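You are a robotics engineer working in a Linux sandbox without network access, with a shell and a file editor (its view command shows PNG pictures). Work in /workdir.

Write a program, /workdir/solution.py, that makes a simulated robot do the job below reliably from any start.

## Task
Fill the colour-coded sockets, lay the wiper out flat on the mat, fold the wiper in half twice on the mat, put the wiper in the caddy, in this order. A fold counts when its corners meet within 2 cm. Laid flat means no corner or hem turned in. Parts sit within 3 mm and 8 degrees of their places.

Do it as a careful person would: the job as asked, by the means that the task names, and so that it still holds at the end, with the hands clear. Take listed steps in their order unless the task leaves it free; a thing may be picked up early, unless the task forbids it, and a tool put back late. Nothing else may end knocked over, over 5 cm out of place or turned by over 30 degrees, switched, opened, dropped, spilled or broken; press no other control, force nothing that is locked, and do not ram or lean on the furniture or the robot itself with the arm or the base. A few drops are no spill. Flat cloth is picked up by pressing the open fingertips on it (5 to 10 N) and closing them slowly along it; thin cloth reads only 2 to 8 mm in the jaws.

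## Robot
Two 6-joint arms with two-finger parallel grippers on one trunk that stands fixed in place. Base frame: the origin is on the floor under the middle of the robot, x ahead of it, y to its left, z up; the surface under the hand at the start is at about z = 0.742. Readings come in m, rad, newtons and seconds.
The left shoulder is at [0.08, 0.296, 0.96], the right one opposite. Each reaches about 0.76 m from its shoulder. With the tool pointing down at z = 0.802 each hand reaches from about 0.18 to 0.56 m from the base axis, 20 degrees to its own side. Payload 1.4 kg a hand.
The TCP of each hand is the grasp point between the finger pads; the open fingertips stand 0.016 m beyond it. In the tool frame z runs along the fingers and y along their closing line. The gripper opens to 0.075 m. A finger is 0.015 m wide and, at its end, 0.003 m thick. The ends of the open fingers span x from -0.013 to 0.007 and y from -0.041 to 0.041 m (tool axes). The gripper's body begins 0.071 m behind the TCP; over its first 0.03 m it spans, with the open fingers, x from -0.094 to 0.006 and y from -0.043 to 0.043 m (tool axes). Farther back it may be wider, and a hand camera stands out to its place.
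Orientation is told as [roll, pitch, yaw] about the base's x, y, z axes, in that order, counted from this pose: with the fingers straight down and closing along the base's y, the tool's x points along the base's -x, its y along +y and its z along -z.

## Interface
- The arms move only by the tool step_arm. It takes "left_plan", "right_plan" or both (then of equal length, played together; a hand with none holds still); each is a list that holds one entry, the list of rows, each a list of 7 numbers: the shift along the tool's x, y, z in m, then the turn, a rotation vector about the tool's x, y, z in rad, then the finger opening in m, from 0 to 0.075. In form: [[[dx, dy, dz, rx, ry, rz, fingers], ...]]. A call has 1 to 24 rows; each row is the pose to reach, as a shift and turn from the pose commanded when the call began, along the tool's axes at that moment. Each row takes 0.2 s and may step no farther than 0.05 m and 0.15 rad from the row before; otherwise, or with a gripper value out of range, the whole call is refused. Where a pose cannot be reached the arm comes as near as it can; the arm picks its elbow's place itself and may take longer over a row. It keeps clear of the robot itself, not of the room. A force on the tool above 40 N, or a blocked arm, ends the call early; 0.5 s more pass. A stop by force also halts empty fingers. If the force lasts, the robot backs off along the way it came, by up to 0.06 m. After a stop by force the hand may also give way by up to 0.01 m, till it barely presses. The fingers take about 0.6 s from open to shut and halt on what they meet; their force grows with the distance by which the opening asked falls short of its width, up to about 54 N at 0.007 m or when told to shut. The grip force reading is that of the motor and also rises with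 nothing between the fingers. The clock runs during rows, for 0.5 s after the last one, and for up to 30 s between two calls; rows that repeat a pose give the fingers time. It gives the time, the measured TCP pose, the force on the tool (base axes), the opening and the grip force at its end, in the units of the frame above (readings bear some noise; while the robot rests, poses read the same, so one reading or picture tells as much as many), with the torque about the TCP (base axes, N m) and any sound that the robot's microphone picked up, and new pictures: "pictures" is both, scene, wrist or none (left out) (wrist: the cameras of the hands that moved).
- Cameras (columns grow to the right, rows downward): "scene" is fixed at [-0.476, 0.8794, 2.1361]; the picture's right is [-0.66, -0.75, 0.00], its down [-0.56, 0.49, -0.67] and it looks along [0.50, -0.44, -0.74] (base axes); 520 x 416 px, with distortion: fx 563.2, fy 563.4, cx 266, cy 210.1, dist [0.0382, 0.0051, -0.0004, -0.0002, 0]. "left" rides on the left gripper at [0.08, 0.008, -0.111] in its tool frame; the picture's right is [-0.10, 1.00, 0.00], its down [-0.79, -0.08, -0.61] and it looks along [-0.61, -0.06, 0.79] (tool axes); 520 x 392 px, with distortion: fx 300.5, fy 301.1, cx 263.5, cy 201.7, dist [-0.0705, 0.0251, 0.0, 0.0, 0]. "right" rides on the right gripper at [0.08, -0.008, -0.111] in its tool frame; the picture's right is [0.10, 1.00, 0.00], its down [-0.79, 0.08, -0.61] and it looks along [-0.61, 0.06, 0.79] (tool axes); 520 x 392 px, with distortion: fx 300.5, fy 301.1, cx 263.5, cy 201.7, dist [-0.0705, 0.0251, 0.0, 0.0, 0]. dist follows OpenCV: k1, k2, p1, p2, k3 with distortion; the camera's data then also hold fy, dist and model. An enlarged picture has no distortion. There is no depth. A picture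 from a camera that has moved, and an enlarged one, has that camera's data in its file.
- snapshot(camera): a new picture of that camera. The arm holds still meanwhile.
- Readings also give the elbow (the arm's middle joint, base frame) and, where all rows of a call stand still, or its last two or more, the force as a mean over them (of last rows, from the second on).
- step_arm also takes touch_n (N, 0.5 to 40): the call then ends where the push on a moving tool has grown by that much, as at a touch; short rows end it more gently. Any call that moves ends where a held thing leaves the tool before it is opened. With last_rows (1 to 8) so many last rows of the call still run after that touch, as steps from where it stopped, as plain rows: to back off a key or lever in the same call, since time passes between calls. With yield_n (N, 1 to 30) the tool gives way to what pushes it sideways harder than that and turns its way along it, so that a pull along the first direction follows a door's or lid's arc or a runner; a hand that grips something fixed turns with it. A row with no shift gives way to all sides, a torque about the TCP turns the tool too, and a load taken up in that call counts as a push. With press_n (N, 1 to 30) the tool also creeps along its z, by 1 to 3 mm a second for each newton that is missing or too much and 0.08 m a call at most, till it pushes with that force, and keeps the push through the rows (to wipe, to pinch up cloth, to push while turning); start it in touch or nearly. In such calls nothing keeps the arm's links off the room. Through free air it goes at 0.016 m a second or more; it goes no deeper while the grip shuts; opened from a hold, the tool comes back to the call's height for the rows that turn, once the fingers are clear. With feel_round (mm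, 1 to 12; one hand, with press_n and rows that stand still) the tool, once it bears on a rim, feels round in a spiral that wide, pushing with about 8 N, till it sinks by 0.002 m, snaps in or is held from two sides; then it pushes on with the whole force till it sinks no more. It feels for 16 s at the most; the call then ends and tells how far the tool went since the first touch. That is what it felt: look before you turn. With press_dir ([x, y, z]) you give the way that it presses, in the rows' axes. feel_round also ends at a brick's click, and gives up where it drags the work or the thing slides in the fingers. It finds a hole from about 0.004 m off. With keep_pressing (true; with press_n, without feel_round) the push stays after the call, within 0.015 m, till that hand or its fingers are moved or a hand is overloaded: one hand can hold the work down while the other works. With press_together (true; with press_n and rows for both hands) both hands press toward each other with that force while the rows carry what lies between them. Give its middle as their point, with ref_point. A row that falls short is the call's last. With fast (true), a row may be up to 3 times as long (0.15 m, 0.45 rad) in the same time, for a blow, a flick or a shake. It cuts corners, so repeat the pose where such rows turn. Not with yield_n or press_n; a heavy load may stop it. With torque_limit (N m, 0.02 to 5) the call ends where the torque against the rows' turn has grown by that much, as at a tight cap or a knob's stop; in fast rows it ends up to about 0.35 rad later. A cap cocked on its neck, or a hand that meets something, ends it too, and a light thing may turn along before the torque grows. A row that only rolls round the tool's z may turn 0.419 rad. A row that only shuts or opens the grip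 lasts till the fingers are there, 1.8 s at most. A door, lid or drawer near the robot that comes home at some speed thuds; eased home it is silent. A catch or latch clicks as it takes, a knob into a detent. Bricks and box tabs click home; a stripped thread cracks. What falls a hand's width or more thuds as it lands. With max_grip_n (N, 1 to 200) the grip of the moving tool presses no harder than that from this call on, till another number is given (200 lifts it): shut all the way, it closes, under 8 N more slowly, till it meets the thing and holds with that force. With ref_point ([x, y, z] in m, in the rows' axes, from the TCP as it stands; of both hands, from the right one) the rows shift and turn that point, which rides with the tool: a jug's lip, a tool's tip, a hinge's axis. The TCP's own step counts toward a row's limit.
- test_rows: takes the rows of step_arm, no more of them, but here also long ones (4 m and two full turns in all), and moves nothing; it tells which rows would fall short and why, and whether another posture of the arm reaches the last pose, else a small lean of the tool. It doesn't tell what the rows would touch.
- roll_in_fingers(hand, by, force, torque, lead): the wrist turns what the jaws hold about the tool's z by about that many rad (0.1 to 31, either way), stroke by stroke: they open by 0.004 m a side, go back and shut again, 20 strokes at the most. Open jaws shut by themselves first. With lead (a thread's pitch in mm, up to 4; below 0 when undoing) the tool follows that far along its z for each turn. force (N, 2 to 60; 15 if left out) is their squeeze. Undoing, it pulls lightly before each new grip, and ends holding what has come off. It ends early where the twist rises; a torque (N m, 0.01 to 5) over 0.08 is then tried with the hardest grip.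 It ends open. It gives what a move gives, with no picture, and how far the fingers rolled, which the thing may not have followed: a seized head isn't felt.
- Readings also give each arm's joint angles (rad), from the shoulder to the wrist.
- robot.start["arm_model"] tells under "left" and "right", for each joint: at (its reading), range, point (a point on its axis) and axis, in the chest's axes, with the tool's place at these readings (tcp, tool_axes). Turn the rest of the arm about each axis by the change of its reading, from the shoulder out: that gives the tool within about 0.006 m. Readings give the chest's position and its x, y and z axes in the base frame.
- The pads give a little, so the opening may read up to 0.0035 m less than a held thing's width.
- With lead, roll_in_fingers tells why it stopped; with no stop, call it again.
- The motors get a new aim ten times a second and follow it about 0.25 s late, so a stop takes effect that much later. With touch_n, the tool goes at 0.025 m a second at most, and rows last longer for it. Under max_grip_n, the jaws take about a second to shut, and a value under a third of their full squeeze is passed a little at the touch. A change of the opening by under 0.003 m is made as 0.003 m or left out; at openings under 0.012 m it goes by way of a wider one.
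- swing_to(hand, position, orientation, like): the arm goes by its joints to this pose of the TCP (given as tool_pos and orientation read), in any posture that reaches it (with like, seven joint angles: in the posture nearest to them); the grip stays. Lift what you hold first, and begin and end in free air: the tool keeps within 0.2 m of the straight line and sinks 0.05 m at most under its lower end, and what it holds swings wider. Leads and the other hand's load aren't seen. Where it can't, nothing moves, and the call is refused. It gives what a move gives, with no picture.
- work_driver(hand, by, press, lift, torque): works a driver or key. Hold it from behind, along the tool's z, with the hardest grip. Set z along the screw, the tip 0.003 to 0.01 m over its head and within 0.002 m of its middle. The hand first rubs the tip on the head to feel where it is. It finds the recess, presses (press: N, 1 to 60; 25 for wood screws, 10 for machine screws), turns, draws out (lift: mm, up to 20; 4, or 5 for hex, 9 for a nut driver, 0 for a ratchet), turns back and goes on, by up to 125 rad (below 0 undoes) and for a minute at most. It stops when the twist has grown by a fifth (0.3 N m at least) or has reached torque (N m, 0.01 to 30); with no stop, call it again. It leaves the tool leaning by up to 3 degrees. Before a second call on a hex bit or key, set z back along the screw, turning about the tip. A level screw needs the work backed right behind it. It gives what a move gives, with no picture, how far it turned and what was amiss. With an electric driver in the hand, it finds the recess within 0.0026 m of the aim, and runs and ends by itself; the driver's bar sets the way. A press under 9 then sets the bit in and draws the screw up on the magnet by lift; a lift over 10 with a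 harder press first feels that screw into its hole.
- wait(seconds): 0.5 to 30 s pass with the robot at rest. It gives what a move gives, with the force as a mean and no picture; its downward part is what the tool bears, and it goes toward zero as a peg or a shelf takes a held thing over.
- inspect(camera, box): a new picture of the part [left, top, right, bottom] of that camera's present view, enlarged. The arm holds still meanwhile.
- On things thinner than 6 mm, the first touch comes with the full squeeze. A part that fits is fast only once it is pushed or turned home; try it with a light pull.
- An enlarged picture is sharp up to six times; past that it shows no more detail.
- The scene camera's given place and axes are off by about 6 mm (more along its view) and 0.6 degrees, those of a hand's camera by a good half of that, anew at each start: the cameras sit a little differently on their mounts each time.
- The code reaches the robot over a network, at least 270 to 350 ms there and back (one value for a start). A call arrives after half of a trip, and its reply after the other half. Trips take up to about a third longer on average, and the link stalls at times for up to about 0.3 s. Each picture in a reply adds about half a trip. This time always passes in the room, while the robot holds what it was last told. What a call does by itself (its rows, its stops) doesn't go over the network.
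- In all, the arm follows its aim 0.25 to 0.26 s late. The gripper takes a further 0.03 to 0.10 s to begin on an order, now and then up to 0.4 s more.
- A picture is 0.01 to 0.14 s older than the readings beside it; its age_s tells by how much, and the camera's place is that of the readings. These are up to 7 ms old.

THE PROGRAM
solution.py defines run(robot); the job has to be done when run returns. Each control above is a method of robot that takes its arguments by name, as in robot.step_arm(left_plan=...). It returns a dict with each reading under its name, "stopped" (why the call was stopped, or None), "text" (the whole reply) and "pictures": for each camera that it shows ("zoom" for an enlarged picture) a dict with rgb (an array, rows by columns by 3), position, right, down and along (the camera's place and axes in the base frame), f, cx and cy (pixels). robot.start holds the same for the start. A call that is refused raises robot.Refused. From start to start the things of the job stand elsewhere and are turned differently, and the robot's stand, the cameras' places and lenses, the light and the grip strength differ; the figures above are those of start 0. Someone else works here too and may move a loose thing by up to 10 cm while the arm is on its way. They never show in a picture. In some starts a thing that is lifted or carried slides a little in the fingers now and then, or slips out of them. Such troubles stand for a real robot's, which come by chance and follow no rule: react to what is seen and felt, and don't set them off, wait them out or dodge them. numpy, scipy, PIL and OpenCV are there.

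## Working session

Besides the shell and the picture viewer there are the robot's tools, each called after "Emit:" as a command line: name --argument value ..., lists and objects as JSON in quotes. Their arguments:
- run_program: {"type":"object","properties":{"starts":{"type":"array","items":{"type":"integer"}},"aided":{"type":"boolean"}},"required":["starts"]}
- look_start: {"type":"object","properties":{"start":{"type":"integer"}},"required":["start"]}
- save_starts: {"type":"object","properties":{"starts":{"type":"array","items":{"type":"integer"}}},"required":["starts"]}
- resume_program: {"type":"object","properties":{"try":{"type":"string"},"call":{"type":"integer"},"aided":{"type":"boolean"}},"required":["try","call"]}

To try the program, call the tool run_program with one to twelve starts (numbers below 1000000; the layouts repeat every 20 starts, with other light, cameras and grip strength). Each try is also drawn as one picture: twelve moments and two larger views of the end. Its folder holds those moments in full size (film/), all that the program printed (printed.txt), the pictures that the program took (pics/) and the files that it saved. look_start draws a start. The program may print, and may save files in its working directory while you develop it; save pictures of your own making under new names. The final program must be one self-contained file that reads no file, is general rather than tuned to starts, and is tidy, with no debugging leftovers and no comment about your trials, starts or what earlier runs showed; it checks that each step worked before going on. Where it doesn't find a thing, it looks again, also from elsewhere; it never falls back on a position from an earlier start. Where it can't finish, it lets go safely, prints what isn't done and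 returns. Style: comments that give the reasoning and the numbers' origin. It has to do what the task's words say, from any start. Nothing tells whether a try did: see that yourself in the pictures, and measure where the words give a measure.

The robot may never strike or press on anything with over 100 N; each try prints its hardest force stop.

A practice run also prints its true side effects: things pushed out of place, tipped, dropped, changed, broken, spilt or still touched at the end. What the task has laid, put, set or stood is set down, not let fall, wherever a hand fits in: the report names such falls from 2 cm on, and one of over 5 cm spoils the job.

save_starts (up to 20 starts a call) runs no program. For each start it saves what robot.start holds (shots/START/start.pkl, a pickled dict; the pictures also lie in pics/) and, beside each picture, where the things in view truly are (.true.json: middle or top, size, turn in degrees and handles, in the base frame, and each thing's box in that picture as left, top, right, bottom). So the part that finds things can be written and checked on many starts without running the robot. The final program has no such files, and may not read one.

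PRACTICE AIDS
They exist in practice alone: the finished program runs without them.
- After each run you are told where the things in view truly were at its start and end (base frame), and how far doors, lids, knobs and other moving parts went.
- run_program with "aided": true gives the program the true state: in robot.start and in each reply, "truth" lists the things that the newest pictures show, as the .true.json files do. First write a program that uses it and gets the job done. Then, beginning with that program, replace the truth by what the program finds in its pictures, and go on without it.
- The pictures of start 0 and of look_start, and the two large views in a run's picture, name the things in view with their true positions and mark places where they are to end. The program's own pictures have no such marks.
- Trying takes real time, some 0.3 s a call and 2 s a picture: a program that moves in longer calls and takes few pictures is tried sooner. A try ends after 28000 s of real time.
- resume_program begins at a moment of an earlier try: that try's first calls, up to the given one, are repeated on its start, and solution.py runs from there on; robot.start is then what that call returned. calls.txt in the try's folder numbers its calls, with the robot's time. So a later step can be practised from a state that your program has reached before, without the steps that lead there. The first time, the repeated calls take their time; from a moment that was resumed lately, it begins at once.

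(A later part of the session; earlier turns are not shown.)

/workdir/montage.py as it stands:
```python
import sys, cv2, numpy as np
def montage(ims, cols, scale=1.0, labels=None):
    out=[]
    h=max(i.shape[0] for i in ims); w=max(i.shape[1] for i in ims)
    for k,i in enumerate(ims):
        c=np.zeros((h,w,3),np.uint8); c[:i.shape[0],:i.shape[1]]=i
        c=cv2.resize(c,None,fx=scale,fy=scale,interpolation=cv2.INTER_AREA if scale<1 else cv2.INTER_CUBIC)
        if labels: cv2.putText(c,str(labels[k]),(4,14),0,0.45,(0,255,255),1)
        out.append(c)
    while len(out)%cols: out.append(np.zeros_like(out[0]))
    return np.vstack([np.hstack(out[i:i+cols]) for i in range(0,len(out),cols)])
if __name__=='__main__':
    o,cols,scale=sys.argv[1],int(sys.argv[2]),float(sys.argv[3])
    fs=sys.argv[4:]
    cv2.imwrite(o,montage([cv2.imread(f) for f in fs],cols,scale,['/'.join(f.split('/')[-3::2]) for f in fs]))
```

View /workdir/tmp/a.png

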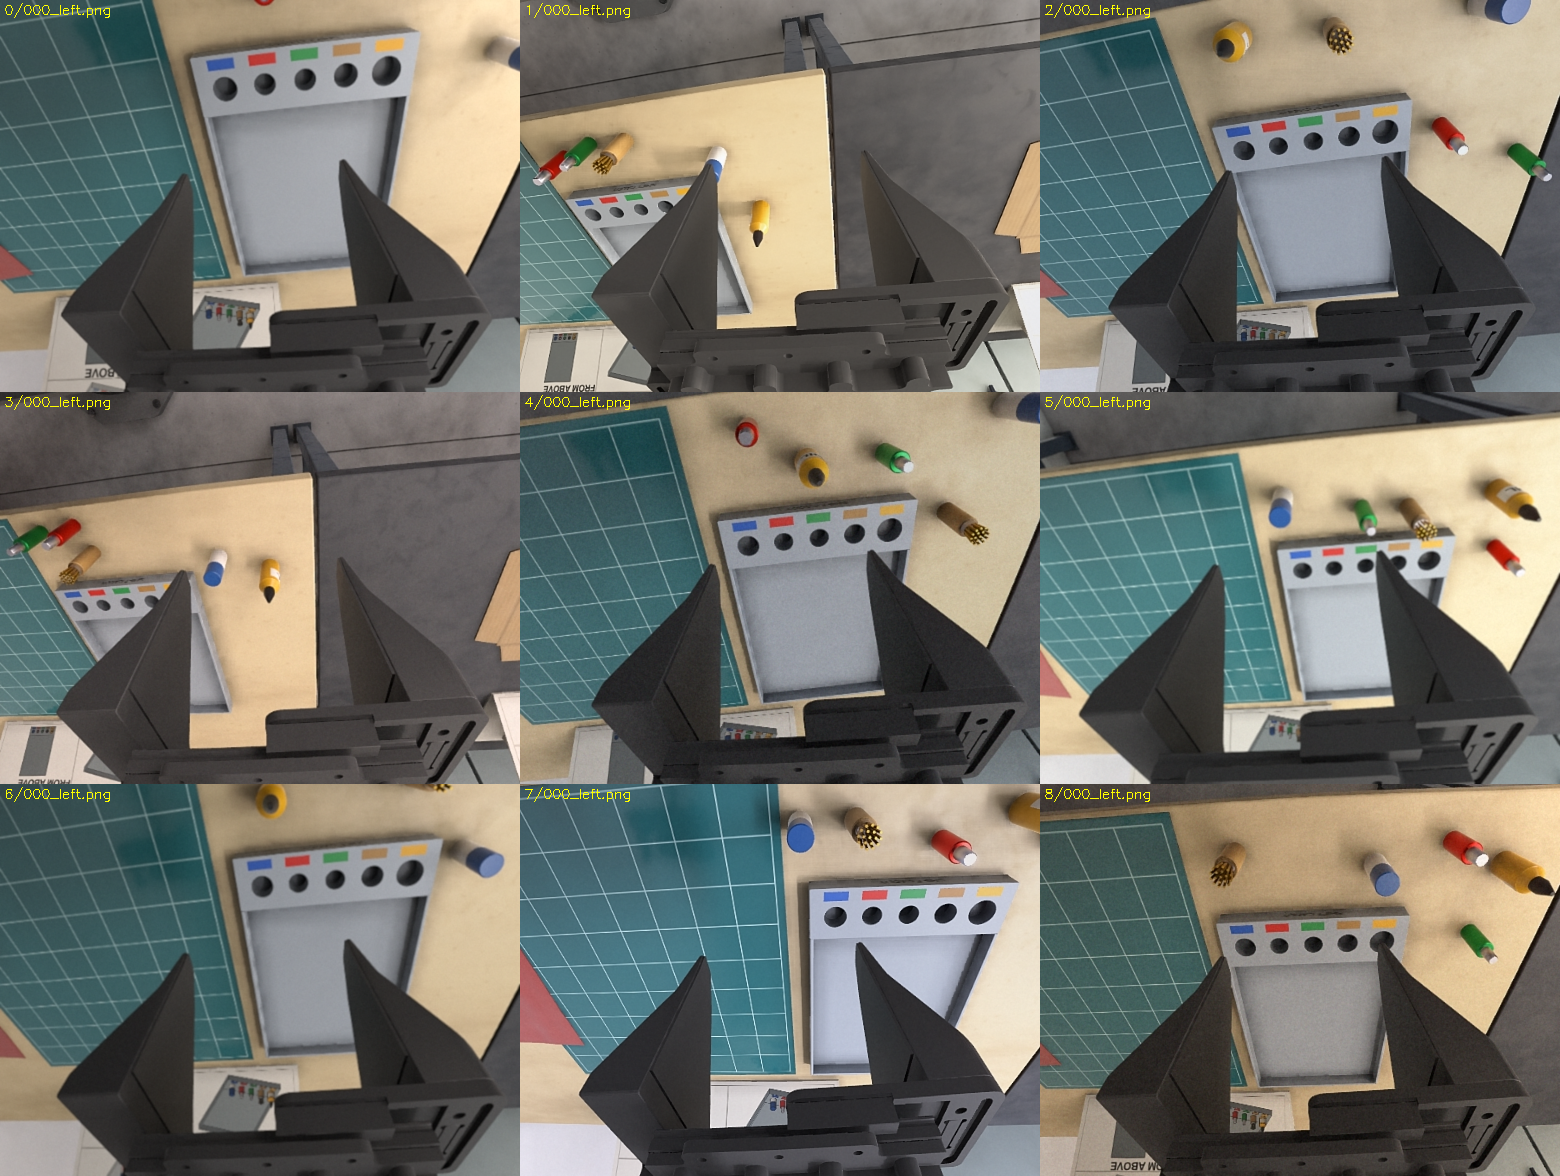

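```bash
cd /workdir; cat > base.py <<'E'
import numpy as np, pickle, time
from scipy.spatial.transform import Rotation as Rot
DOWN=np.diag([-1.,1.,-1.])
def ori(rpy): return Rot.from_euler('xyz',rpy).as_matrix()@DOWN
class Rec:
    def __init__(s,robot):
        s.r=robot; s.log=[('start',{},robot.start)]; s.last=robot.start
        s.cmd={h:(np.array(robot.start[h+'_tool_pos']),ori(robot.start[h+'_orientation'])) for h in('left','right')}
        s.gap={h:0.075 for h in('left','right')}
    def call(s,name,**k):
        t=time.time()
        o=getattr(s.r,name)(**k); s.log.append((name,k,o))
        if 'left_tool_pos' in o: s.last=o
        return o
    def move(s,goals,step=0.03,hold=0,n=None,**k):
        # goals: hand -> (pos,R,gap)
        N=1
        for h,(p,R,g) in goals.items():
            p0,R0=s.cmd[h]
            N=max(N,int(np.ceil(np.linalg.norm(np.array(p)-p0)/step)),int(np.ceil(Rot.from_matrix(R0.T@R).magnitude()/0.12)))
        if n: N=n
        plans={}
        for h,(p,R,g) in goals.items():
            p0,R0=s.cmd[h]; d=R0.T@(np.array(p)-p0); rv=Rot.from_matrix(R0.T@R).as_rotvec()
            g=s.gap[h] if g is None else g
            rows=[[*map(float,d*min(i,N)/N),*map(float,rv*min(i,N)/N),float(g)] for i in range(1,N+1+hold)]
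            plans[h+'_plan']=[rows]; s.cmd[h]=(np.array(p,float),R); s.gap[h]=g
        k.setdefault('pictures','none')
        o=s.call('step_arm',**plans,**k)
        for h in goals:
            e=np.array(o[h+'_tool_pos'])-s.cmd[h][0]
            er=Rot.from_matrix(ori(o[h+'_orientation'])@s.cmd[h][1].T).as_rotvec()
            print(f"t={o['time_s']:.1f}",h,np.round(s.cmd[h][0],3),'err mm',np.round(e*1000,1),'deg',np.round(np.degrees(er),1),'F',o[h+'_ft_force'],'gap',o[h+'_finger_gap'],o[h+'_grasp_force'],'STOP '+o['stopped'] if o['stopped'] else '')
        return o
    def save(s): pickle.dump(s.log,open('log.pkl','wb'))
E
cat base.py > solution.py; cat >> solution.py <<'E'
def run(robot):
    r=Rec(robot)
    try:
        o=r.move({'left':([0.27,0.27,0.93],ori([0,0,0]),None),'right':([0.3,-0.3,0.99],ori([0,0,0]),None)},pictures='both')
        print(o['text']); print(o.keys())
        o=r.call('inspect',camera='left',box=[130,0,450,240]); print(o['text'],o.keys(),{k:(v if k!='rgb' else v.shape) for k,v in o['pictures']['zoom'].items()})
        o=r.call('inspect',camera='left',box=[200,80,330,180]); print(o['text'],o.keys(),{k:(v if k!='rgb' else v.shape) for k,v in o['pictures']['zoom'].items()})
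        o=r.call('inspect',camera='left',box=[0,0,520,392]); print(o['text'],o.keys(),{k:(v if k!='rgb' else v.shape) for k,v in o['pictures']['zoom'].items()})
        o=r.call('inspect',camera='scene',box=[140,55,290,195]); print(o['text'],o.keys(),{k:(v if k!='rgb' else v.shape) for k,v in o['pictures']['zoom'].items()})
        o=r.call('inspect',camera='scene',box=[170,240,290,330])
        o=r.call('inspect',camera='scene',box=[280,100,430,200])
        o=r.call('snapshot',camera='right'); print(o['text'])
        # both hands over the mat, for the true camera poses
        for p in ([0.3,-0.1,0.95],[0.4,-0.1,0.95],[0.3,-0.1,0.95],[0.3,-0.1,0.85],[0.3,-0.1,0.95],[0.3,-0.2,0.95],[0.3,-0.1,0.95],[0.3,0,0.95],[0.3,-0.1,0.95],[0.45,-0.15,0.85],[0.25,-0.15,0.85]):
            r.move({'right':(p,ori([0,0,0]),None)},pictures='wrist',hold=1)
        for a in ([0,0.3,0],[0,-0.3,0],[0,0,0.5],[0,0,-0.5],[0.3,0,0],[-0.3,0,0],[0,0,0]):
            r.move({'right':([0.33,-0.1,0.9],ori(a),None)},pictures='wrist',hold=1)
        o=r.call('test_rows',right_plan=[[[-0.4,0,0,0,0,0,0.05]]]); print(o['text'],o.keys())
        for d in (0.001,0.002,0.003,0.004,0.005,0.006,0.004,0.002,0,-0.002,-0.004,-0.006):
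            r.move({'right':([0.33+d,-0.1,0.9],ori([0,0,0]),None)})
        for d in (0.002,0.004,0.006,0.004,0.002,0,-0.002,-0.004,-0.006):
            r.move({'right':([0.33,-0.1+d,0.9],ori([0,0,0]),None)})
        for d in (0.002,0.004,0.006,0.004,0.002,0,-0.002,-0.004,-0.006):
            r.move({'right':([0.33,-0.1,0.9+d],ori([0,0,0]),None)})
        r.move({'right':([0.33,-0.1,0.8],ori([0,0,0]),None)},pictures='wrist')
        o=r.move({'right':([0.33,-0.1,0.73],ori([0,0,0]),None)},pictures='wrist',touch_n=5,step=0.01); print(o['text'])
        p=r.cmd['right'][0]
        o=r.move({'right':(p,ori([0,0,0]),None)}); print(o['text'])
        o=r.move({'right':(p+[0,0,0.05],ori([0,0,0]),None)}); print(o['text'])
    finally:
        r.save()
E
```

```text
(no output)
```

Emit:
run_program --starts '[0]' --aided true

```text
start 0: the program ran to its end; ended at 84 s after 61 calls; force stops 0; side effects: none; picture: runs/003_start0/film.png
truly, at the start (base frame, m): oil dropper middle [0.234, 0.334, 0.782], turned 131.0 degrees; tip brush middle [0.233, 0.413, 0.776], turned 118.0 degrees; green gauge middle [0.215, 0.179, 0.773], turned -56.0 degrees; red gauge middle [0.249, 0.243, 0.773], turned -59.0 degrees; wax stick middle [0.323, 0.478, 0.771], turned -139.0 degrees; wiper middle [0.451, -0.362, 0.742], its own corners [[0.273, -0.248, 0.744], [0.298, -0.513, 0.742], [0.635, -0.481, 0.741], [0.603, -0.205, 0.743]], 99% lying open; mat top [0.42, -0.07, 0.742], turned -90.0 degrees; caddy top [0.488, 0.275, 0.744], turned -90.0 degrees; caddy middle [0.46, 0.275, 0.752], turned -90.0 degrees
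truly, at the end (base frame, m): oil dropper middle [0.234, 0.334, 0.782], turned 131.0 degrees; tip brush middle [0.233, 0.413, 0.776], turned 118.0 degrees; green gauge middle [0.215, 0.179, 0.773], turned -56.0 degrees; red gauge middle [0.249, 0.243, 0.773], turned -59.0 degrees; wax stick middle [0.323, 0.478, 0.771], turned -139.0 degrees; wiper middle [0.451, -0.362, 0.742], its own corners [[0.273, -0.248, 0.744], [0.298, -0.513, 0.742], [0.635, -0.481, 0.741], [0.603, -0.205, 0.743]], 99% lying open; mat top [0.42, -0.07, 0.742], turned -90.0 degrees; caddy top [0.488, 0.275, 0.744], turned -90.0 degrees; caddy middle [0.46, 0.275, 0.752], turned -90.0 degrees; leaflet middle [0.769, 0.01, 0.873], turned -90.0 degrees
1.2239]
right_tool_pos: [0.3312, -0.1, 0.7587]
right_orientation: [0.0, -0.004, 0.002]
right_ft_force: [0.1, 1.9, 0.9]
right_torque: [-0.1, 0.01, 0.0]
right_finger_gap: 0.0749
right_grasp_force: 0.0
right_joint angles: [0.567, 0.67, 0.0, 1.868, 0.6, 1.573, 0.565]
right_elbow: [0.2149, -0.201, 1.167]
right joints allow a turn about the tool's z of: [1.396, -2.793]
chest position: [0.0002, 0.0003, 0.96]
chest axes: [[1.0, 0.0, 0.0], [0.0, 1.0, 0.0], [0.0, 0.0, 1.0]]
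stopped in row 7 (right hand): the force on the tool changed by as much as was asked; the commanded pose now lies on the row's line, as far along as the tool got
t=82.5 right [ 0.33 -0.1   0.73] err mm [ 1.2 -0.1 28.7] deg [-0.1 -0.2  0.1] F [-0.8, 0.5, -1.1] gap 0.0749 0.0 
time_s: 82.5
left_tool_pos: [0.2692, 0.2703, 0.9296]
left_orientation: [-0.002, 0.009, 0.002]
left_ft_force: [-0.9, -0.5, 0.3]
left_mean force: [-0.16, 0.0, 0.13]
left_torque: [-0.01, -0.02, -0.02]
left_finger_gap: 0.0749
left_grasp_force: 0.0
left_joint angles: [0.115, -0.035, 0.0, 2.063, 1.122, 1.569, 0.117]
left_elbow: [0.071, 0.2989, 1.2239]
right_tool_pos: [0.3312, -0.1001, 0.7587]
right_orientation: [-0.002, -0.004, 0.002]
right_ft_force: [-0.8, 0.5, -1.1]
right_mean force: [-0.66, -0.14, 0.46]
right_torque: [-0.01, -0.02, 0.02]
right_finger_gap: 0.0749
right_grasp_force: 0.0
right_joint angles: [0.567, 0.67, 0.0, 1.868, 0.602, 1.573, 0.565]
right_elbow: [0.2149, -0.201, 1.167]
right joints allow a turn about the tool's z of: [1.396, -2.793]
chest position: [0.0002, 0.0003, 0.96]
chest axes: [[1.0, 0.0, 0.0], [0.0, 1.0, 0.0], [0.0, 0.0, 1.0]]
t=83.7 right [ 0.33 -0.1   0.78] err mm [-0.4 -1.4 26.3] deg [-0.2  0.1  0.1] F [0.5, -0.2, -1.1] gap 0.0749 0.1 
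time_s: 83.7
left_tool_pos: [0.2692, 0.2702, 0.9296]
left_orientation: [-0.002, 0.009, 0.002]
left_ft_force: [-0.4, -0.5, -1.0]
left_torque: [0.0, 0.03, 0.0]
left_finger_gap: 0.0749
left_grasp_force: 0.1
left_joint angles: [0.115, -0.035, 0.0, 2.063, 1.122, 1.569, 0.117]
left_elbow: [0.071, 0.2989, 1.2239]
right_tool_pos: [0.3296, -0.1014, 0.8063]
right_orientation: [-0.004, 0.002, 0.002]
right_ft_force: [0.5, -0.2, -1.1]
right_torque: [0.02, 0.01, 0.04]
right_finger_gap: 0.0749
right_grasp_force: 0.1
right_joint angles: [0.565, 0.56, 0.0, 1.826, 0.759, 1.573, 0.564]
right_elbow: [0.195, -0.2139, 1.1841]
right joints allow a turn about the tool's z of: [1.396, -2.793]
chest position: [0.0002, 0.0003, 0.96]
chest axes: [[1.0, 0.0, 0.0], [0.0, 1.0, 0.0], [0.0, 0.0, 1.0]]
```

```bash
cd /workdir; ls runs/003_start0 runs/003_start0/pics | head -80; grep -v -E "^(left_|right_|chest|time_s)" runs/003_start0/printed.txt | cut -c1-700 | head -100; head -5 runs/003_start0/calls.txt | cut -c1-300
```

```text
runs/003_start0:
calls.txt
film
film.png
log.pkl
pics
printed.txt
solution.py

runs/003_start0/pics:
000_left.json
000_left.png
000_right.json
000_right.png
000_scene.json
000_scene.png
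001_left.json
001_left.png
001_right.json
001_right.png
001_scene.json
001_scene.png
002_zoom.json
002_zoom.png
003_zoom.json
003_zoom.png
004_zoom.json
004_zoom.png
005_zoom.json
005_zoom.png
006_zoom.json
006_zoom.png
007_zoom.json
007_zoom.png
008_right.json
008_right.png
009_right.json
009_right.png
011_right.json
011_right.png
012_right.json
012_right.png
013_right.json
013_right.png
015_right.json
015_right.png
016_right.json
016_right.png
017_right.json
017_right.png
019_right.json
019_right.png
020_right.json
020_right.png
021_right.json
021_right.png
023_right.json
023_right.png
024_right.json
024_right.png
025_right.json
025_right.png
027_right.json
027_right.png
028_right.json
028_right.png
030_right.json
030_right.png
031_right.json
031_right.png
032_right.json
032_right.png
071_right.json
071_right.png
072_right.json
072_right.png
t=2.5 left [0.27 0.27 0.93] err mm [-0.1 -0.4  0. ] deg [-0.1  0.5  0. ] F [1.2, -0.3, -0.4] gap 0.0749 0.0 
t=2.5 right [ 0.3  -0.3   0.99] err mm [-0.7 -1.8 -0.4] deg [-0.2  0.2 -0.1] F [1.9, 0.3, 1.1] gap 0.0749 0.1 
left joints allow a turn about the tool's z of: [2.269, -2.094]
right joints allow a turn about the tool's z of: [2.094, -2.094]
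dict_keys(['stopped', 'text', 'time_s', 'left_tool_pos', 'left_orientation', 'left_ft_force', 'left_torque', 'left_finger_gap', 'left_grasp_force', 'left_joint angles', 'left_elbow', 'right_tool_pos', 'right_orientation', 'right_ft_force', 'right_torque', 'right_finger_gap', 'right_grasp_force', 'right_joint angles', 'right_elbow', "left joints allow a turn about the tool's z of", "right joints allow a turn about the tool's z of", 'chest position', 'chest axes', 'truth', 'pictures'])
1.56 times; it has an f, cx and cy of its own dict_keys(['stopped', 'text', '1.56 times; it has an f, cx and cy of its own', 'truth', 'pictures']) {'position': array([0.1907, 0.2777, 1.042 ]), 'right': array([ 0.0964,  0.9953, -0.0021]), 'down': array([ 0.7927, -0.0755,  0.6048]), 'along': array([ 0.6018, -0.06  , -0.7963]), 'f': 468.5, 'cx': 216.0, 'cy': 329.2, 'age_s': 0.023, 'rgb': (392, 520, 3)}
3.86 times; it has an f, cx and cy of its own dict_keys(['stopped', 'text', '3.86 times; it has an f, cx and cy of its own', 'truth', 'pictures']) {'position': array([0.1907, 0.2777, 1.042 ]), 'right': array([ 0.0963,  0.9953, -0.0021]), 'down': array([ 0.7927, -0.0755,  0.6048]), 'along': array([ 0.6018, -0.06  , -0.7963]), 'f': 1158.8, 'cx': 254.0, 'cy': 475.0, 'age_s': 0.041, 'rgb': (392, 520, 3)}
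0.95 times; it has an f, cx and cy of its own dict_keys(['stopped', 'text', '0.95 times; it has an f, cx and cy of its own', 'truth', 'pictures']) {'position': array([0.1907, 0.2777, 1.042 ]), 'right': array([ 0.0963,  0.9953, -0.0021]), 'down': array([ 0.7927, -0.0755,  0.6048]), 'along': array([ 0.6018, -0.0599, -0.7964]), 'f': 285.7, 'cx': 263.4, 'cy': 201.4, 'age_s': 0.02, 'rgb': (392, 520, 3)}
2.99 times; it has an f, cx and cy of its own dict_keys(['stopped', 'text', '2.99 times; it has an f, cx and cy of its own', 'truth', 'pictures']) {'position': array([-0.476 ,  0.8794,  2.1361]), 'right': array([-0.6629, -0.7487,  0.    ]), 'down': array([-0.557 ,  0.4933, -0.6681]), 'along': array([ 0.5002, -0.4429, -0.744 ]), 'f': 1685.0, 'cx': 412.1, 'cy': 462.3, 'age_s': 0.07, 'rgb': (417, 520, 3)}
taken
t=8.7 right [ 0.3  -0.1   0.95] err mm [-2.8 -1.6  0.5] deg [0.1 0.2 0.1] F [-0.4, -0.9, -0.7] gap 0.0749 0.1 
t=10.7 right [ 0.4  -0.1   0.95] err mm [-0.5  1.4  2.9] deg [ 0.2 -0.1  0. ] F [-0.8, 0.0, -0.8] gap 0.0749 0.0 
t=12.6 right [ 0.3  -0.1   0.95] err mm [ 1.5 -0.6 -1.3] deg [-0.   0.3  0.1] F [0.3, -0.5, 0.6] gap 0.0749 0.0 
t=14.6 right [ 0.3  -0.1   0.85] err mm [ 1.2 -0.6  2.2] deg [ 0.3 -0.1  0. ] F [-0.4, 0.5, 0.7] gap 0.0749 0.0 
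t=16.5 right [ 0.3  -0.1   0.95] err mm [-0.1 -0.7 -3.9] deg [-0.1  0.5  0. ] F [-0.7, -0.5, -1.6] gap 0.0749 0.0 
t=18.5 right [ 0.3  -0.2   0.95] err mm [ 0.4  0.4 -2.1] deg [-0.1  0.3  0. ] F [0.5, 0.6, 0.3] gap 0.0749 0.1 
t=20.4 right [ 0.3  -0.1   0.95] err mm [-0.1 -0.3 -0.4] deg [ 0.3 -0.1  0.1] F [-0.8, -0.4, -0.2] gap 0.0749 0.0 
t=22.4 right [0.3  0.   0.95] err mm [-1.6 -0.4  2.7] deg [0.4 0.  0.1] F [0.0, -0.4, 0.4] gap 0.0749 0.1 
t=24.4 right [ 0.3  -0.1   0.95] err mm [-0.2  0.  -1.2] deg [-0.1  0.4 -0.1] F [0.0, -0.4, 0.9] gap 0.0749 0.0 
t=27.0 right [ 0.45 -0.15  0.85] err mm [0.7 0.6 0.5] deg [ 0.  -0.1  0. ] F [-1.4, -1.2, 0.9] gap 0.0749 0.0 
t=29.5 right [ 0.25 -0.15  0.85] err mm [ 2.2 -1.9 -1.3] deg [-0.1  0.4  0.1] F [0.5, 0.1, -0.1] gap 0.0749 0.0 
t=31.5 right [ 0.33 -0.1   0.9 ] err mm [-1.9 -2.1 -0.2] deg [-0.1 -0.2 -0. ] F [-1.4, -0.9, -0.1] gap 0.0749 0.0 
t=33.8 right [ 0.33 -0.1   0.9 ] err mm [ 1.1 -0.6 -1.3] deg [-0.   0.5  0.3] F [0.0, 0.5, 0.3] gap 0.0749 0.0 
t=36.0 right [ 0.33 -0.1   0.9 ] err mm [-0.2 -0.9  1. ] deg [ 0.2 -0.2  0.2] F [-0.9, -0.3, -0.5] gap 0.0749 0.0 
t=38.9 right [ 0.33 -0.1   0.9 ] err mm [ 0.4  0.3 -1.5] deg [-0.2  0.4  0.6] F [0.0, 0.7, -0.2] gap 0.0749 0.0 
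t=41.1 right [ 0.33 -0.1   0.9 ] err mm [-0.5 -0.2 -0.7] deg [-0.3  0.3 -0.2] F [-0.2, 0.0, -0.7] gap 0.0749 0.0 
t=43.4 right [ 0.33 -0.1   0.9 ] err mm [-0.3 -0.9  0.8] deg [ 0.3 -0.1  0.1] F [0.2, -0.7, 0.2] gap 0.0749 0.0 
t=45.1 right [ 0.33 -0.1   0.9 ] err mm [-0.5  0.  -1.2] deg [-0.2  0.2 -0.1] F [0.8, 0.7, 0.2] gap 0.0749 0.1 
right hand would fall short: row 1 (row 1: joint 4 at its end (1 is at the shoulder); short by 0.256 m and 0.0 rad; no clear posture reaches the last pose from here) dict_keys(['stopped', 'text', 'right hand would fall short', 'truth', 'pictures'])
t=46.6 right [ 0.331 -0.1    0.9  ] err mm [-1.5 -0.3 -1. ] deg [-0.3  0.2 -0.1] F [-0.1, -0.6, -1.0] gap 0.0749 0.1 
t=47.7 right [ 0.332 -0.1    0.9  ] err mm [-0.5 -0.1 -0.1] deg [-0.1  0.   0. ] F [-0.9, 0.6, 0.1] gap 0.0749 0.0 
t=48.7 right [ 0.333 -0.1    0.9  ] err mm [-1.  -0.1  0.2] deg [-0.1 -0.1 -0.1] F [-2.6, -0.7, -0.5] gap 0.0749 0.1 
t=49.7 right [ 0.334 -0.1    0.9  ] err mm [-0.4 -0.4  0. ] deg [-0.1 -0.1 -0.1] F [-1.2, -1.1, -0.4] gap 0.0749 0.1 
t=50.8 right [ 0.335 -0.1    0.9  ] err mm [-0.4  0.1  0.8] deg [ 0.  -0.2  0. ] F [-0.2, 0.4, 0.8] gap 0.0749 0.1 
t=51.8 right [ 0.336 -0.1    0.9  ] err mm [-0.4  0.7  0.6] deg [ 0.  -0.2  0. ] F [-0.8, 0.3, 0.1] gap 0.0749 0.1 
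t=52.9 right [ 0.334 -0.1    0.9  ] err mm [1.5 0.7 0.7] deg [ 0.  -0.3  0. ] F [-0.6, 0.2, 0.3] gap 0.0749 0.0 
t=53.9 right [ 0.332 -0.1    0.9  ] err mm [ 0.9 -0.1 -1.6] deg [-0.2  0.1  0.1] F [0.7, 0.0, -0.7] gap 0.0749 0.0 
t=54.9 right [ 0.33 -0.1   0.9 ] err mm [ 1.7 -0.2 -1.2] deg [-0.2  0.1  0.1] F [0.1, -0.3, -0.9] gap 0.0749 0.0 
t=55.9 right [ 0.328 -0.1    0.9  ] err mm [ 0.5 -1.4 -1.7] deg [-0.3  0.3  0.1] F [0.6, 0.1, 0.0] gap 0.0749 0.0 
t=56.9 right [ 0.326 -0.1    0.9  ] err mm [ 0.3 -1.4 -1.1] deg [-0.3  0.2  0.1] F [0.4, 1.5, 0.5] gap 0.0749 0.0 
t=57.9 right [ 0.324 -0.1    0.9  ] err mm [ 1.4 -1.5 -1.4] deg [-0.3  0.3  0.1] F [0.7, 0.3, 0.3] gap 0.0749 0.0 
t=58.9 right [ 0.33  -0.098  0.9  ] err mm [-0.3 -1.2  0.6] deg [ 0.  -0.2  0. ] F [-0.4, -0.6, -0.4] gap 0.0749 0.1 
t=60.0 right [ 0.33  -0.096  0.9  ] err mm [ 0.1 -1.7  0.4] deg [ 0.  -0.2  0. ] F [-0.1, -1.0, -0.2] gap 0.0749 0.1 
t=61.0 right [ 0.33  -0.094  0.9  ] err mm [ 0.4 -1.1  0.8] deg [ 0.  -0.2  0. ] F [0.0, -0.1, -0.6] gap 0.0749 0.1 
t=62.0 right [ 0.33  -0.096  0.9  ] err mm [0.7 0.2 0.7] deg [-0.  -0.2 -0.1] F [0.0, -0.4, 0.6] gap 0.0749 0.1 
t=63.0 right [ 0.33  -0.098  0.9  ] err mm [0.4 0.7 0.3] deg [-0.1 -0.1 -0. ] F [0.3, -0.1, 0.6] gap 0.0749 0.1 
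t=64.0 right [ 0.33 -0.1   0.9 ] err mm [ 0.4  0.7 -0.6] deg [-0.2  0.1 -0.1] F [0.8, 1.2, 1.5] gap 0.0749 0.1 
t=65.0 right [ 0.33  -0.102  0.9  ] err mm [-0.4 -0.6 -1.5] deg [-0.3  0.3 -0.1] F [0.9, 0.4, -0.7] gap 0.0749 0.0 
t=66.0 right [ 0.33  -0.104  0.9  ] err mm [-0.7  0.5 -1.2] deg [-0.3  0.3 -0.1] F [-0.3, 1.2, 0.3] gap 0.0749 0.1 
t=67.1 right [ 0.33  -0.106  0.9  ] err mm [-0.3  0.5 -1.3] deg [-0.3  0.2  0. ] F [2.1, 0.9, 0.0] gap 0.0749 0.1 
t=68.2 right [ 0.33  -0.1    0.902] err mm [ 0.1 -1.9 -0.7] deg [-0.1  0.   0. ] F [0.7, -0.3, 0.0] gap 0.0749 0.0 
t=69.2 right [ 0.33  -0.1    0.904] err mm [ 0.3 -1.3 -0.8] deg [-0.1  0.   0. ] F [-1.0, -1.1, -0.6] gap 0.0749 0.1 
t=70.2 right [ 0.33  -0.1    0.906] err mm [ 0.9 -1.  -0.4] deg [-0.1 -0.1 -0. ] F [0.1, 0.9, 0.1] gap 0.0749 0.0 
t=71.2 right [ 0.33  -0.1    0.904] err mm [ 1.4 -0.6  1.1] deg [ 0.  -0.1  0. ] F [-0.1, -0.5, 0.6] gap 0.0749 0.0 
t=72.3 right [ 0.33  -0.1    0.902] err mm [ 0.9 -0.3  1.9] deg [ 0.  -0.2  0.1] F [0.3, -0.8, 0.3] gap 0.0749 0.1 
t=73.3 right [ 0.33 -0.1   0.9 ] err mm [ 1.1 -0.4  2. ] deg [ 0.1 -0.3  0. ] F [-0.3, 0.2, -0.5] gap 0.0749 0.0 
t=74.4 right [ 0.33  -0.1    0.898] err mm [ 1.5 -0.1  2.8] deg [ 0.1 -0.3  0. ] F [-0.7, -0.7, 1.1] gap 0.0749 0.0 
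t=75.4 right [ 0.33  -0.1    0.896] err mm [ 1.4 -0.2  2.2] deg [ 0.  -0.2  0. ] F [0.6, 1.1, -0.2] gap 0.0749 0.1 
t=76.5 right [ 0.33  -0.1    0.894] err mm [ 1.6 -0.1  2.8] deg [ 0.1 -0.3  0. ] F [-0.4, 0.0, 0.9] gap 0.0749 0.1 
t=78.0 right [ 0.33 -0.1   0.8 ] err mm [2.  0.1 1.5] deg [-0.  -0.3 -0.1] F [0.8, -0.7, -0.3] gap 0.0749 0.0 
t=81.3 right [ 0.33 -0.1   0.73] err mm [ 1.2  0.  28.7] deg [ 0.  -0.2  0.1] F [0.1, 1.9, 0.9] gap 0.0749 0.0 STOP stopped in row 7 (right hand): the force on the tool changed by as much as was asked; the commanded pose now lies on the row's line, as far along as the tool got
right joints allow a turn about the tool's z of: [1.396, -2.793]
stopped in row 7 (right hand): the force on the tool changed by as much as was asked; the commanded pose now lies on the row's line, as far along as the tool got
t=82.5 right [ 0.33 -0.1   0.73] err mm [ 1.2 -0.1 28.7] deg [-0.1 -0.2  0.1] F [-0.8, 0.5, -1.1] gap 0.0749 0.0 
right joints allow a turn about the tool's z of: [1.396, -2.793]
t=83.7 right [ 0.33 -0.1   0.78] err mm [-0.4 -1.4 26.3] deg [-0.2  0.1  0.1] F [0.5, -0.2, -1.1] gap 0.0749 0.1 
right joints allow a turn about the tool's z of: [1.396, -2.793]
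1 2.5 s step_arm
2 3.2 s inspect
3 3.7 s inspect
4 4.1 s inspect
5 4.5 s inspect
```

```bash
cd /workdir; python3 montage.py tmp/a.png 3 1.2 runs/003_start0/pics/00{1_left,2_zoom,3_zoom,5_zoom,6_zoom,7_zoom,1_right}.png runs/003_start0/pics/07{1,2}_right.png; grep -i -A3 truth runs/003_start0/printed.txt | head; python3 -c "
import pickle
L=pickle.load(open('runs/003_start0/log.pkl','rb'))
print(L[1][2]['truth'])"
```

```text
dict_keys(['stopped', 'text', 'time_s', 'left_tool_pos', 'left_orientation', 'left_ft_force', 'left_torque', 'left_finger_gap', 'left_grasp_force', 'left_joint angles', 'left_elbow', 'right_tool_pos', 'right_orientation', 'right_ft_force', 'right_torque', 'right_finger_gap', 'right_grasp_force', 'right_joint angles', 'right_elbow', "left joints allow a turn about the tool's z of", "right joints allow a turn about the tool's z of", 'chest position', 'chest axes', 'truth', 'pictures'])
1.56 times; it has an f, cx and cy of its own dict_keys(['stopped', 'text', '1.56 times; it has an f, cx and cy of its own', 'truth', 'pictures']) {'position': array([0.1907, 0.2777, 1.042 ]), 'right': array([ 0.0964,  0.9953, -0.0021]), 'down': array([ 0.7927, -0.0755,  0.6048]), 'along': array([ 0.6018, -0.06  , -0.7963]), 'f': 468.5, 'cx': 216.0, 'cy': 329.2, 'age_s': 0.023, 'rgb': (392, 520, 3)}
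3.86 times; it has an f, cx and cy of its own dict_keys(['stopped', 'text', '3.86 times; it has an f, cx and cy of its own', 'truth', 'pictures']) {'position': array([0.1907, 0.2777, 1.042 ]), 'right': array([ 0.0963,  0.9953, -0.0021]), 'down': array([ 0.7927, -0.0755,  0.6048]), 'along': array([ 0.6018, -0.06  , -0.7963]), 'f': 1158.8, 'cx': 254.0, 'cy': 475.0, 'age_s': 0.041, 'rgb': (392, 520, 3)}
0.95 times; it has an f, cx and cy of its own dict_keys(['stopped', 'text', '0.95 times; it has an f, cx and cy of its own', 'truth', 'pictures']) {'position': array([0.1907, 0.2777, 1.042 ]), 'right': array([ 0.0963,  0.9953, -0.0021]), 'down': array([ 0.7927, -0.0755,  0.6048]), 'along': array([ 0.6018, -0.0599, -0.7964]), 'f': 285.7, 'cx': 263.4, 'cy': 201.4, 'age_s': 0.02, 'rgb': (392, 520, 3)}
2.99 times; it has an f, cx and cy of its own dict_keys(['stopped', 'text', '2.99 times; it has an f, cx and cy of its own', 'truth', 'pictures']) {'position': array([-0.476 ,  0.8794,  2.1361]), 'right': array([-0.6629, -0.7487,  0.    ]), 'down': array([-0.557 ,  0.4933, -0.6681]), 'along': array([ 0.5002, -0.4429, -0.744 ]), 'f': 1685.0, 'cx': 412.1, 'cy': 462.3, 'age_s': 0.07, 'rgb': (417, 520, 3)}
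taken
t=8.7 right [ 0.3  -0.1   0.95] err mm [-2.8 -1.6  0.5] deg [0.1 0.2 0.1] F [-0.4, -0.9, -0.7] gap 0.0749 0.1 
t=10.7 right [ 0.4  -0.1   0.95] err mm [-0.5  1.4  2.9] deg [ 0.2 -0.1  0. ] F [-0.8, 0.0, -0.8] gap 0.0749 0.0 
--
right hand would fall short: row 1 (row 1: joint 4 at its end (1 is at the shoulder); short by 0.256 m and 0.0 rad; no clear posture reaches the last pose from here) dict_keys(['stopped', 'text', 'right hand would fall short', 'truth', 'pictures'])
[{'name': 'oil dropper', 'centre': [0.234, 0.334, 0.782], 'size': [0.027, 0.027, 0.084], 'yaw': 131.0, 'tilt': 0, 'foot_top_z': [0.74, 0.824]}, {'name': 'tip brush', 'centre': [0.233, 0.413, 0.776], 'size': [0.022, 0.022, 0.072], 'yaw': 118.0, 'tilt': 0, 'foot_top_z': [0.74, 0.812]}, {'name': 'green gauge', 'centre': [0.215, 0.179, 0.773], 'size': [0.02, 0.02, 0.065], 'yaw': -56.0, 'tilt': 0, 'foot_top_z': [0.74, 0.805]}, {'name': 'red gauge', 'centre': [0.249, 0.243, 0.773], 'size': [0.02, 0.02, 0.065], 'yaw': -59.0, 'tilt': 0, 'foot_top_z': [0.74, 0.805]}, {'name': 'wax stick', 'centre': [0.323, 0.478, 0.771], 'size': [0.023, 0.023, 0.061], 'yaw': -139.0, 'tilt': 0, 'foot_top_z': [0.74, 0.801]}, {'name': 'wiper', 'centre': [0.451, -0.362, 0.742], 'corners': [[0.298, -0.513, 0.742], [0.635, -0.481, 0.741], [0.603, -0.205, 0.743], [0.273, -0.248, 0.744]], 'top_z': 0.75, 'own_corners': [[0.273, -0.248, 0.744], [0.298, -0.513, 0.742], [0.635, -0.481, 0.741], [0.603, -0.205, 0.743]], 'lies_open': 0.99}, {'name': 'mat', 'top': [0.42, -0.07, 0.742], 'size': [0.42, 0.47], 'yaw': -90.0}, {'name': 'caddy', 'top': [0.488, 0.275, 0.744], 'size': [0.2, 0.258], 'yaw': -90.0}, {'name': 'caddy', 'centre': [0.46, 0.275, 0.752], 'size': [0.216, 0.33, 0.024], 'yaw': -90.0, 'tilt': 0, 'foot_top_z': [0.74, 0.764]}]
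```

View /workdir/tmp/a.png

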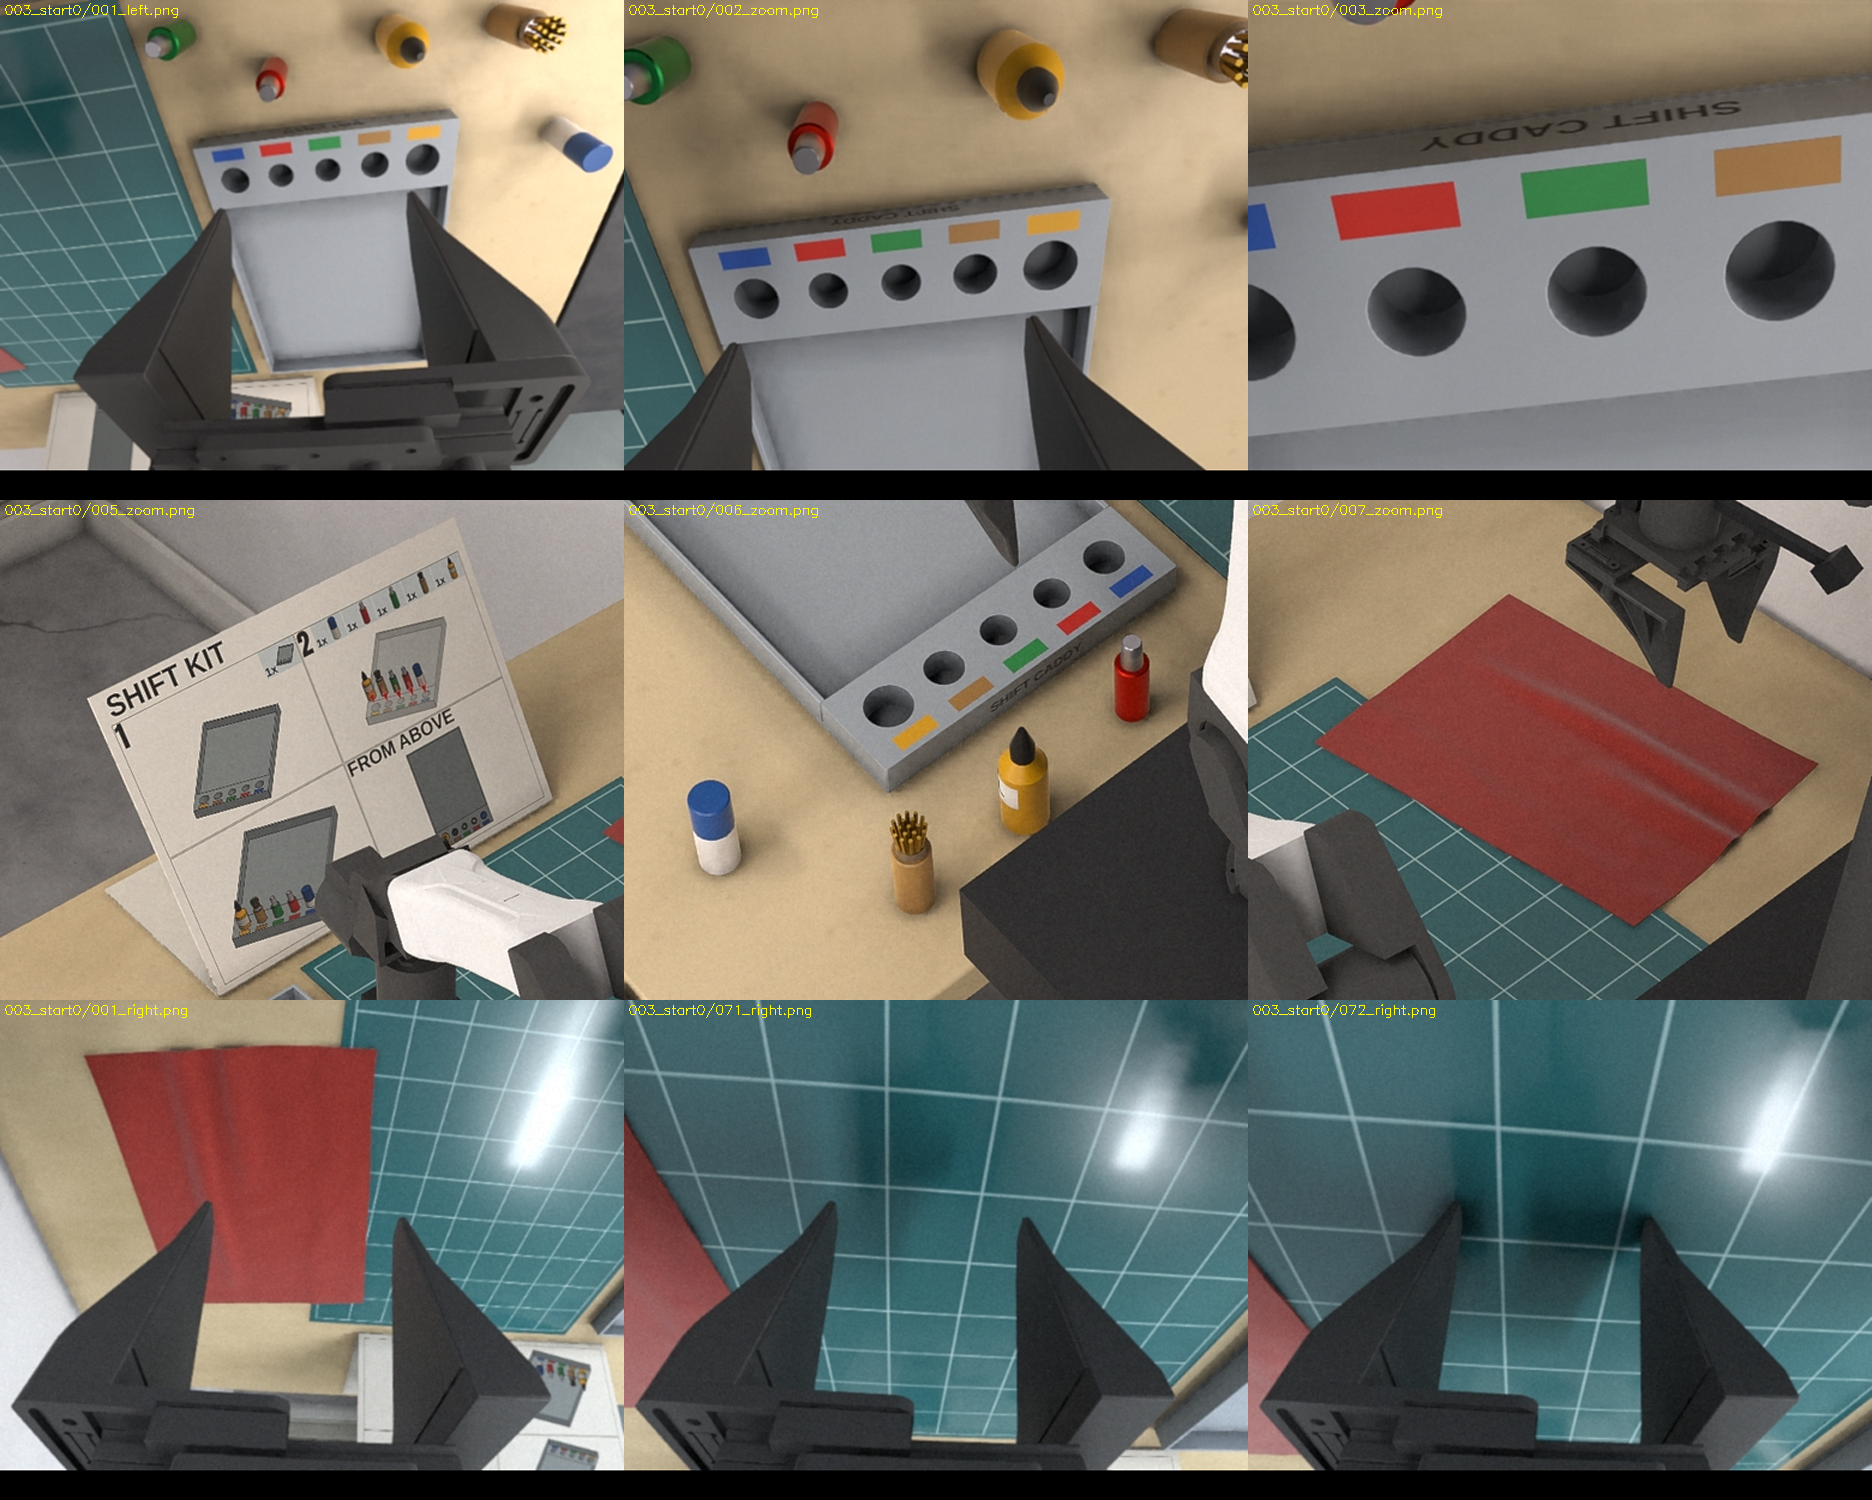

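```bash
cd /workdir; cat > vis.py <<'E'
import numpy as np, cv2, pickle
from scipy.spatial.transform import Rotation as Rot
from scipy.optimize import least_squares
from scipy import ndimage as ndi
class Cam:
    def __init__(s,p):
        s.rgb=p['rgb']; s.p=np.array(p['position'],float)
        M=np.stack([p['right'],p['down'],p['along']],1); u,_,vt=np.linalg.svd(M); s.R=u@vt
        s.K=np.array([[p['f'],0,p['cx']],[0,p.get('fy',p['f']),p['cy']],[0,0,1.]])
        s.d=np.array(p.get('dist',np.zeros(5)),float)
    def moved(s,x):
        import copy; c=copy.copy(s); c.R=Rot.from_rotvec(x[3:6]).as_matrix()@s.R; c.p=s.p+x[:3]; return c
    def proj(s,P):
        q=(np.asarray(P,float)-s.p)@s.R; z=np.maximum(q[...,2],1e-4); x=q[...,0]/z; y=q[...,1]/z
        r2=np.minimum(x*x+y*y,3); k1,k2,p1,p2,k3=s.d; g=1+r2*(k1+r2*(k2+r2*k3))
        xd=x*g+2*p1*x*y+p2*(r2+2*x*x); yd=y*g+p1*(r2+2*y*y)+2*p2*x*y
        return np.stack([s.K[0,0]*xd+s.K[0,2],s.K[1,1]*yd+s.K[1,2]],-1)
    def ray(s,uv):
        uv=np.asarray(uv,float); n=cv2.undistortPoints(uv.reshape(-1,1,2),s.K,s.d).reshape(uv.shape)
        return np.concatenate([n,np.ones(uv.shape[:-1]+(1,))],-1)@s.R.T
    def on(s,uv,z):
        d=s.ray(uv); return s.p+d*((z-s.p[2])/d[...,2])[...,None]
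    def top(s,z,x0,x1,y0,y1,res=0.001):
        X,Y=np.meshgrid(np.arange(x1,x0,-res),np.arange(y1,y0,-res),indexing='ij')
        uv=s.proj(np.stack([X,Y,np.full_like(X,z)],-1)).astype(np.float32)
        return cv2.remap(s.rgb,uv[...,0],uv[...,1],cv2.INTER_LINEAR)
def save(n,rgb): cv2.imwrite(n,np.ascontiguousarray(rgb[...,::-1]))
E
cat > t1.py <<'E'
from vis import *
from montage import montage
L=pickle.load(open('runs/003_start0/log.pkl','rb'))
ims=[]
for i,c in ((1,'scene'),(9,'right'),(10,'right'),(1,'left')):
    cam=Cam(L[i][2]['pictures'][c]); im=cam.top(0.742,0.15,0.7,-0.32,0.4).copy()
    for x in np.arange(-4.5,5)*0.05+0.42:
        for y in np.arange(-4,5)*0.05-0.07:
            cv2.circle(im,(int(round((0.4-y)*1000)),int(round((0.7-x)*1000))),2,(255,0,0),-1)
    ims.append(im)
save('tmp/a.png',montage(ims,2))
E
python3 t1.py
```

```text
(no output)
```

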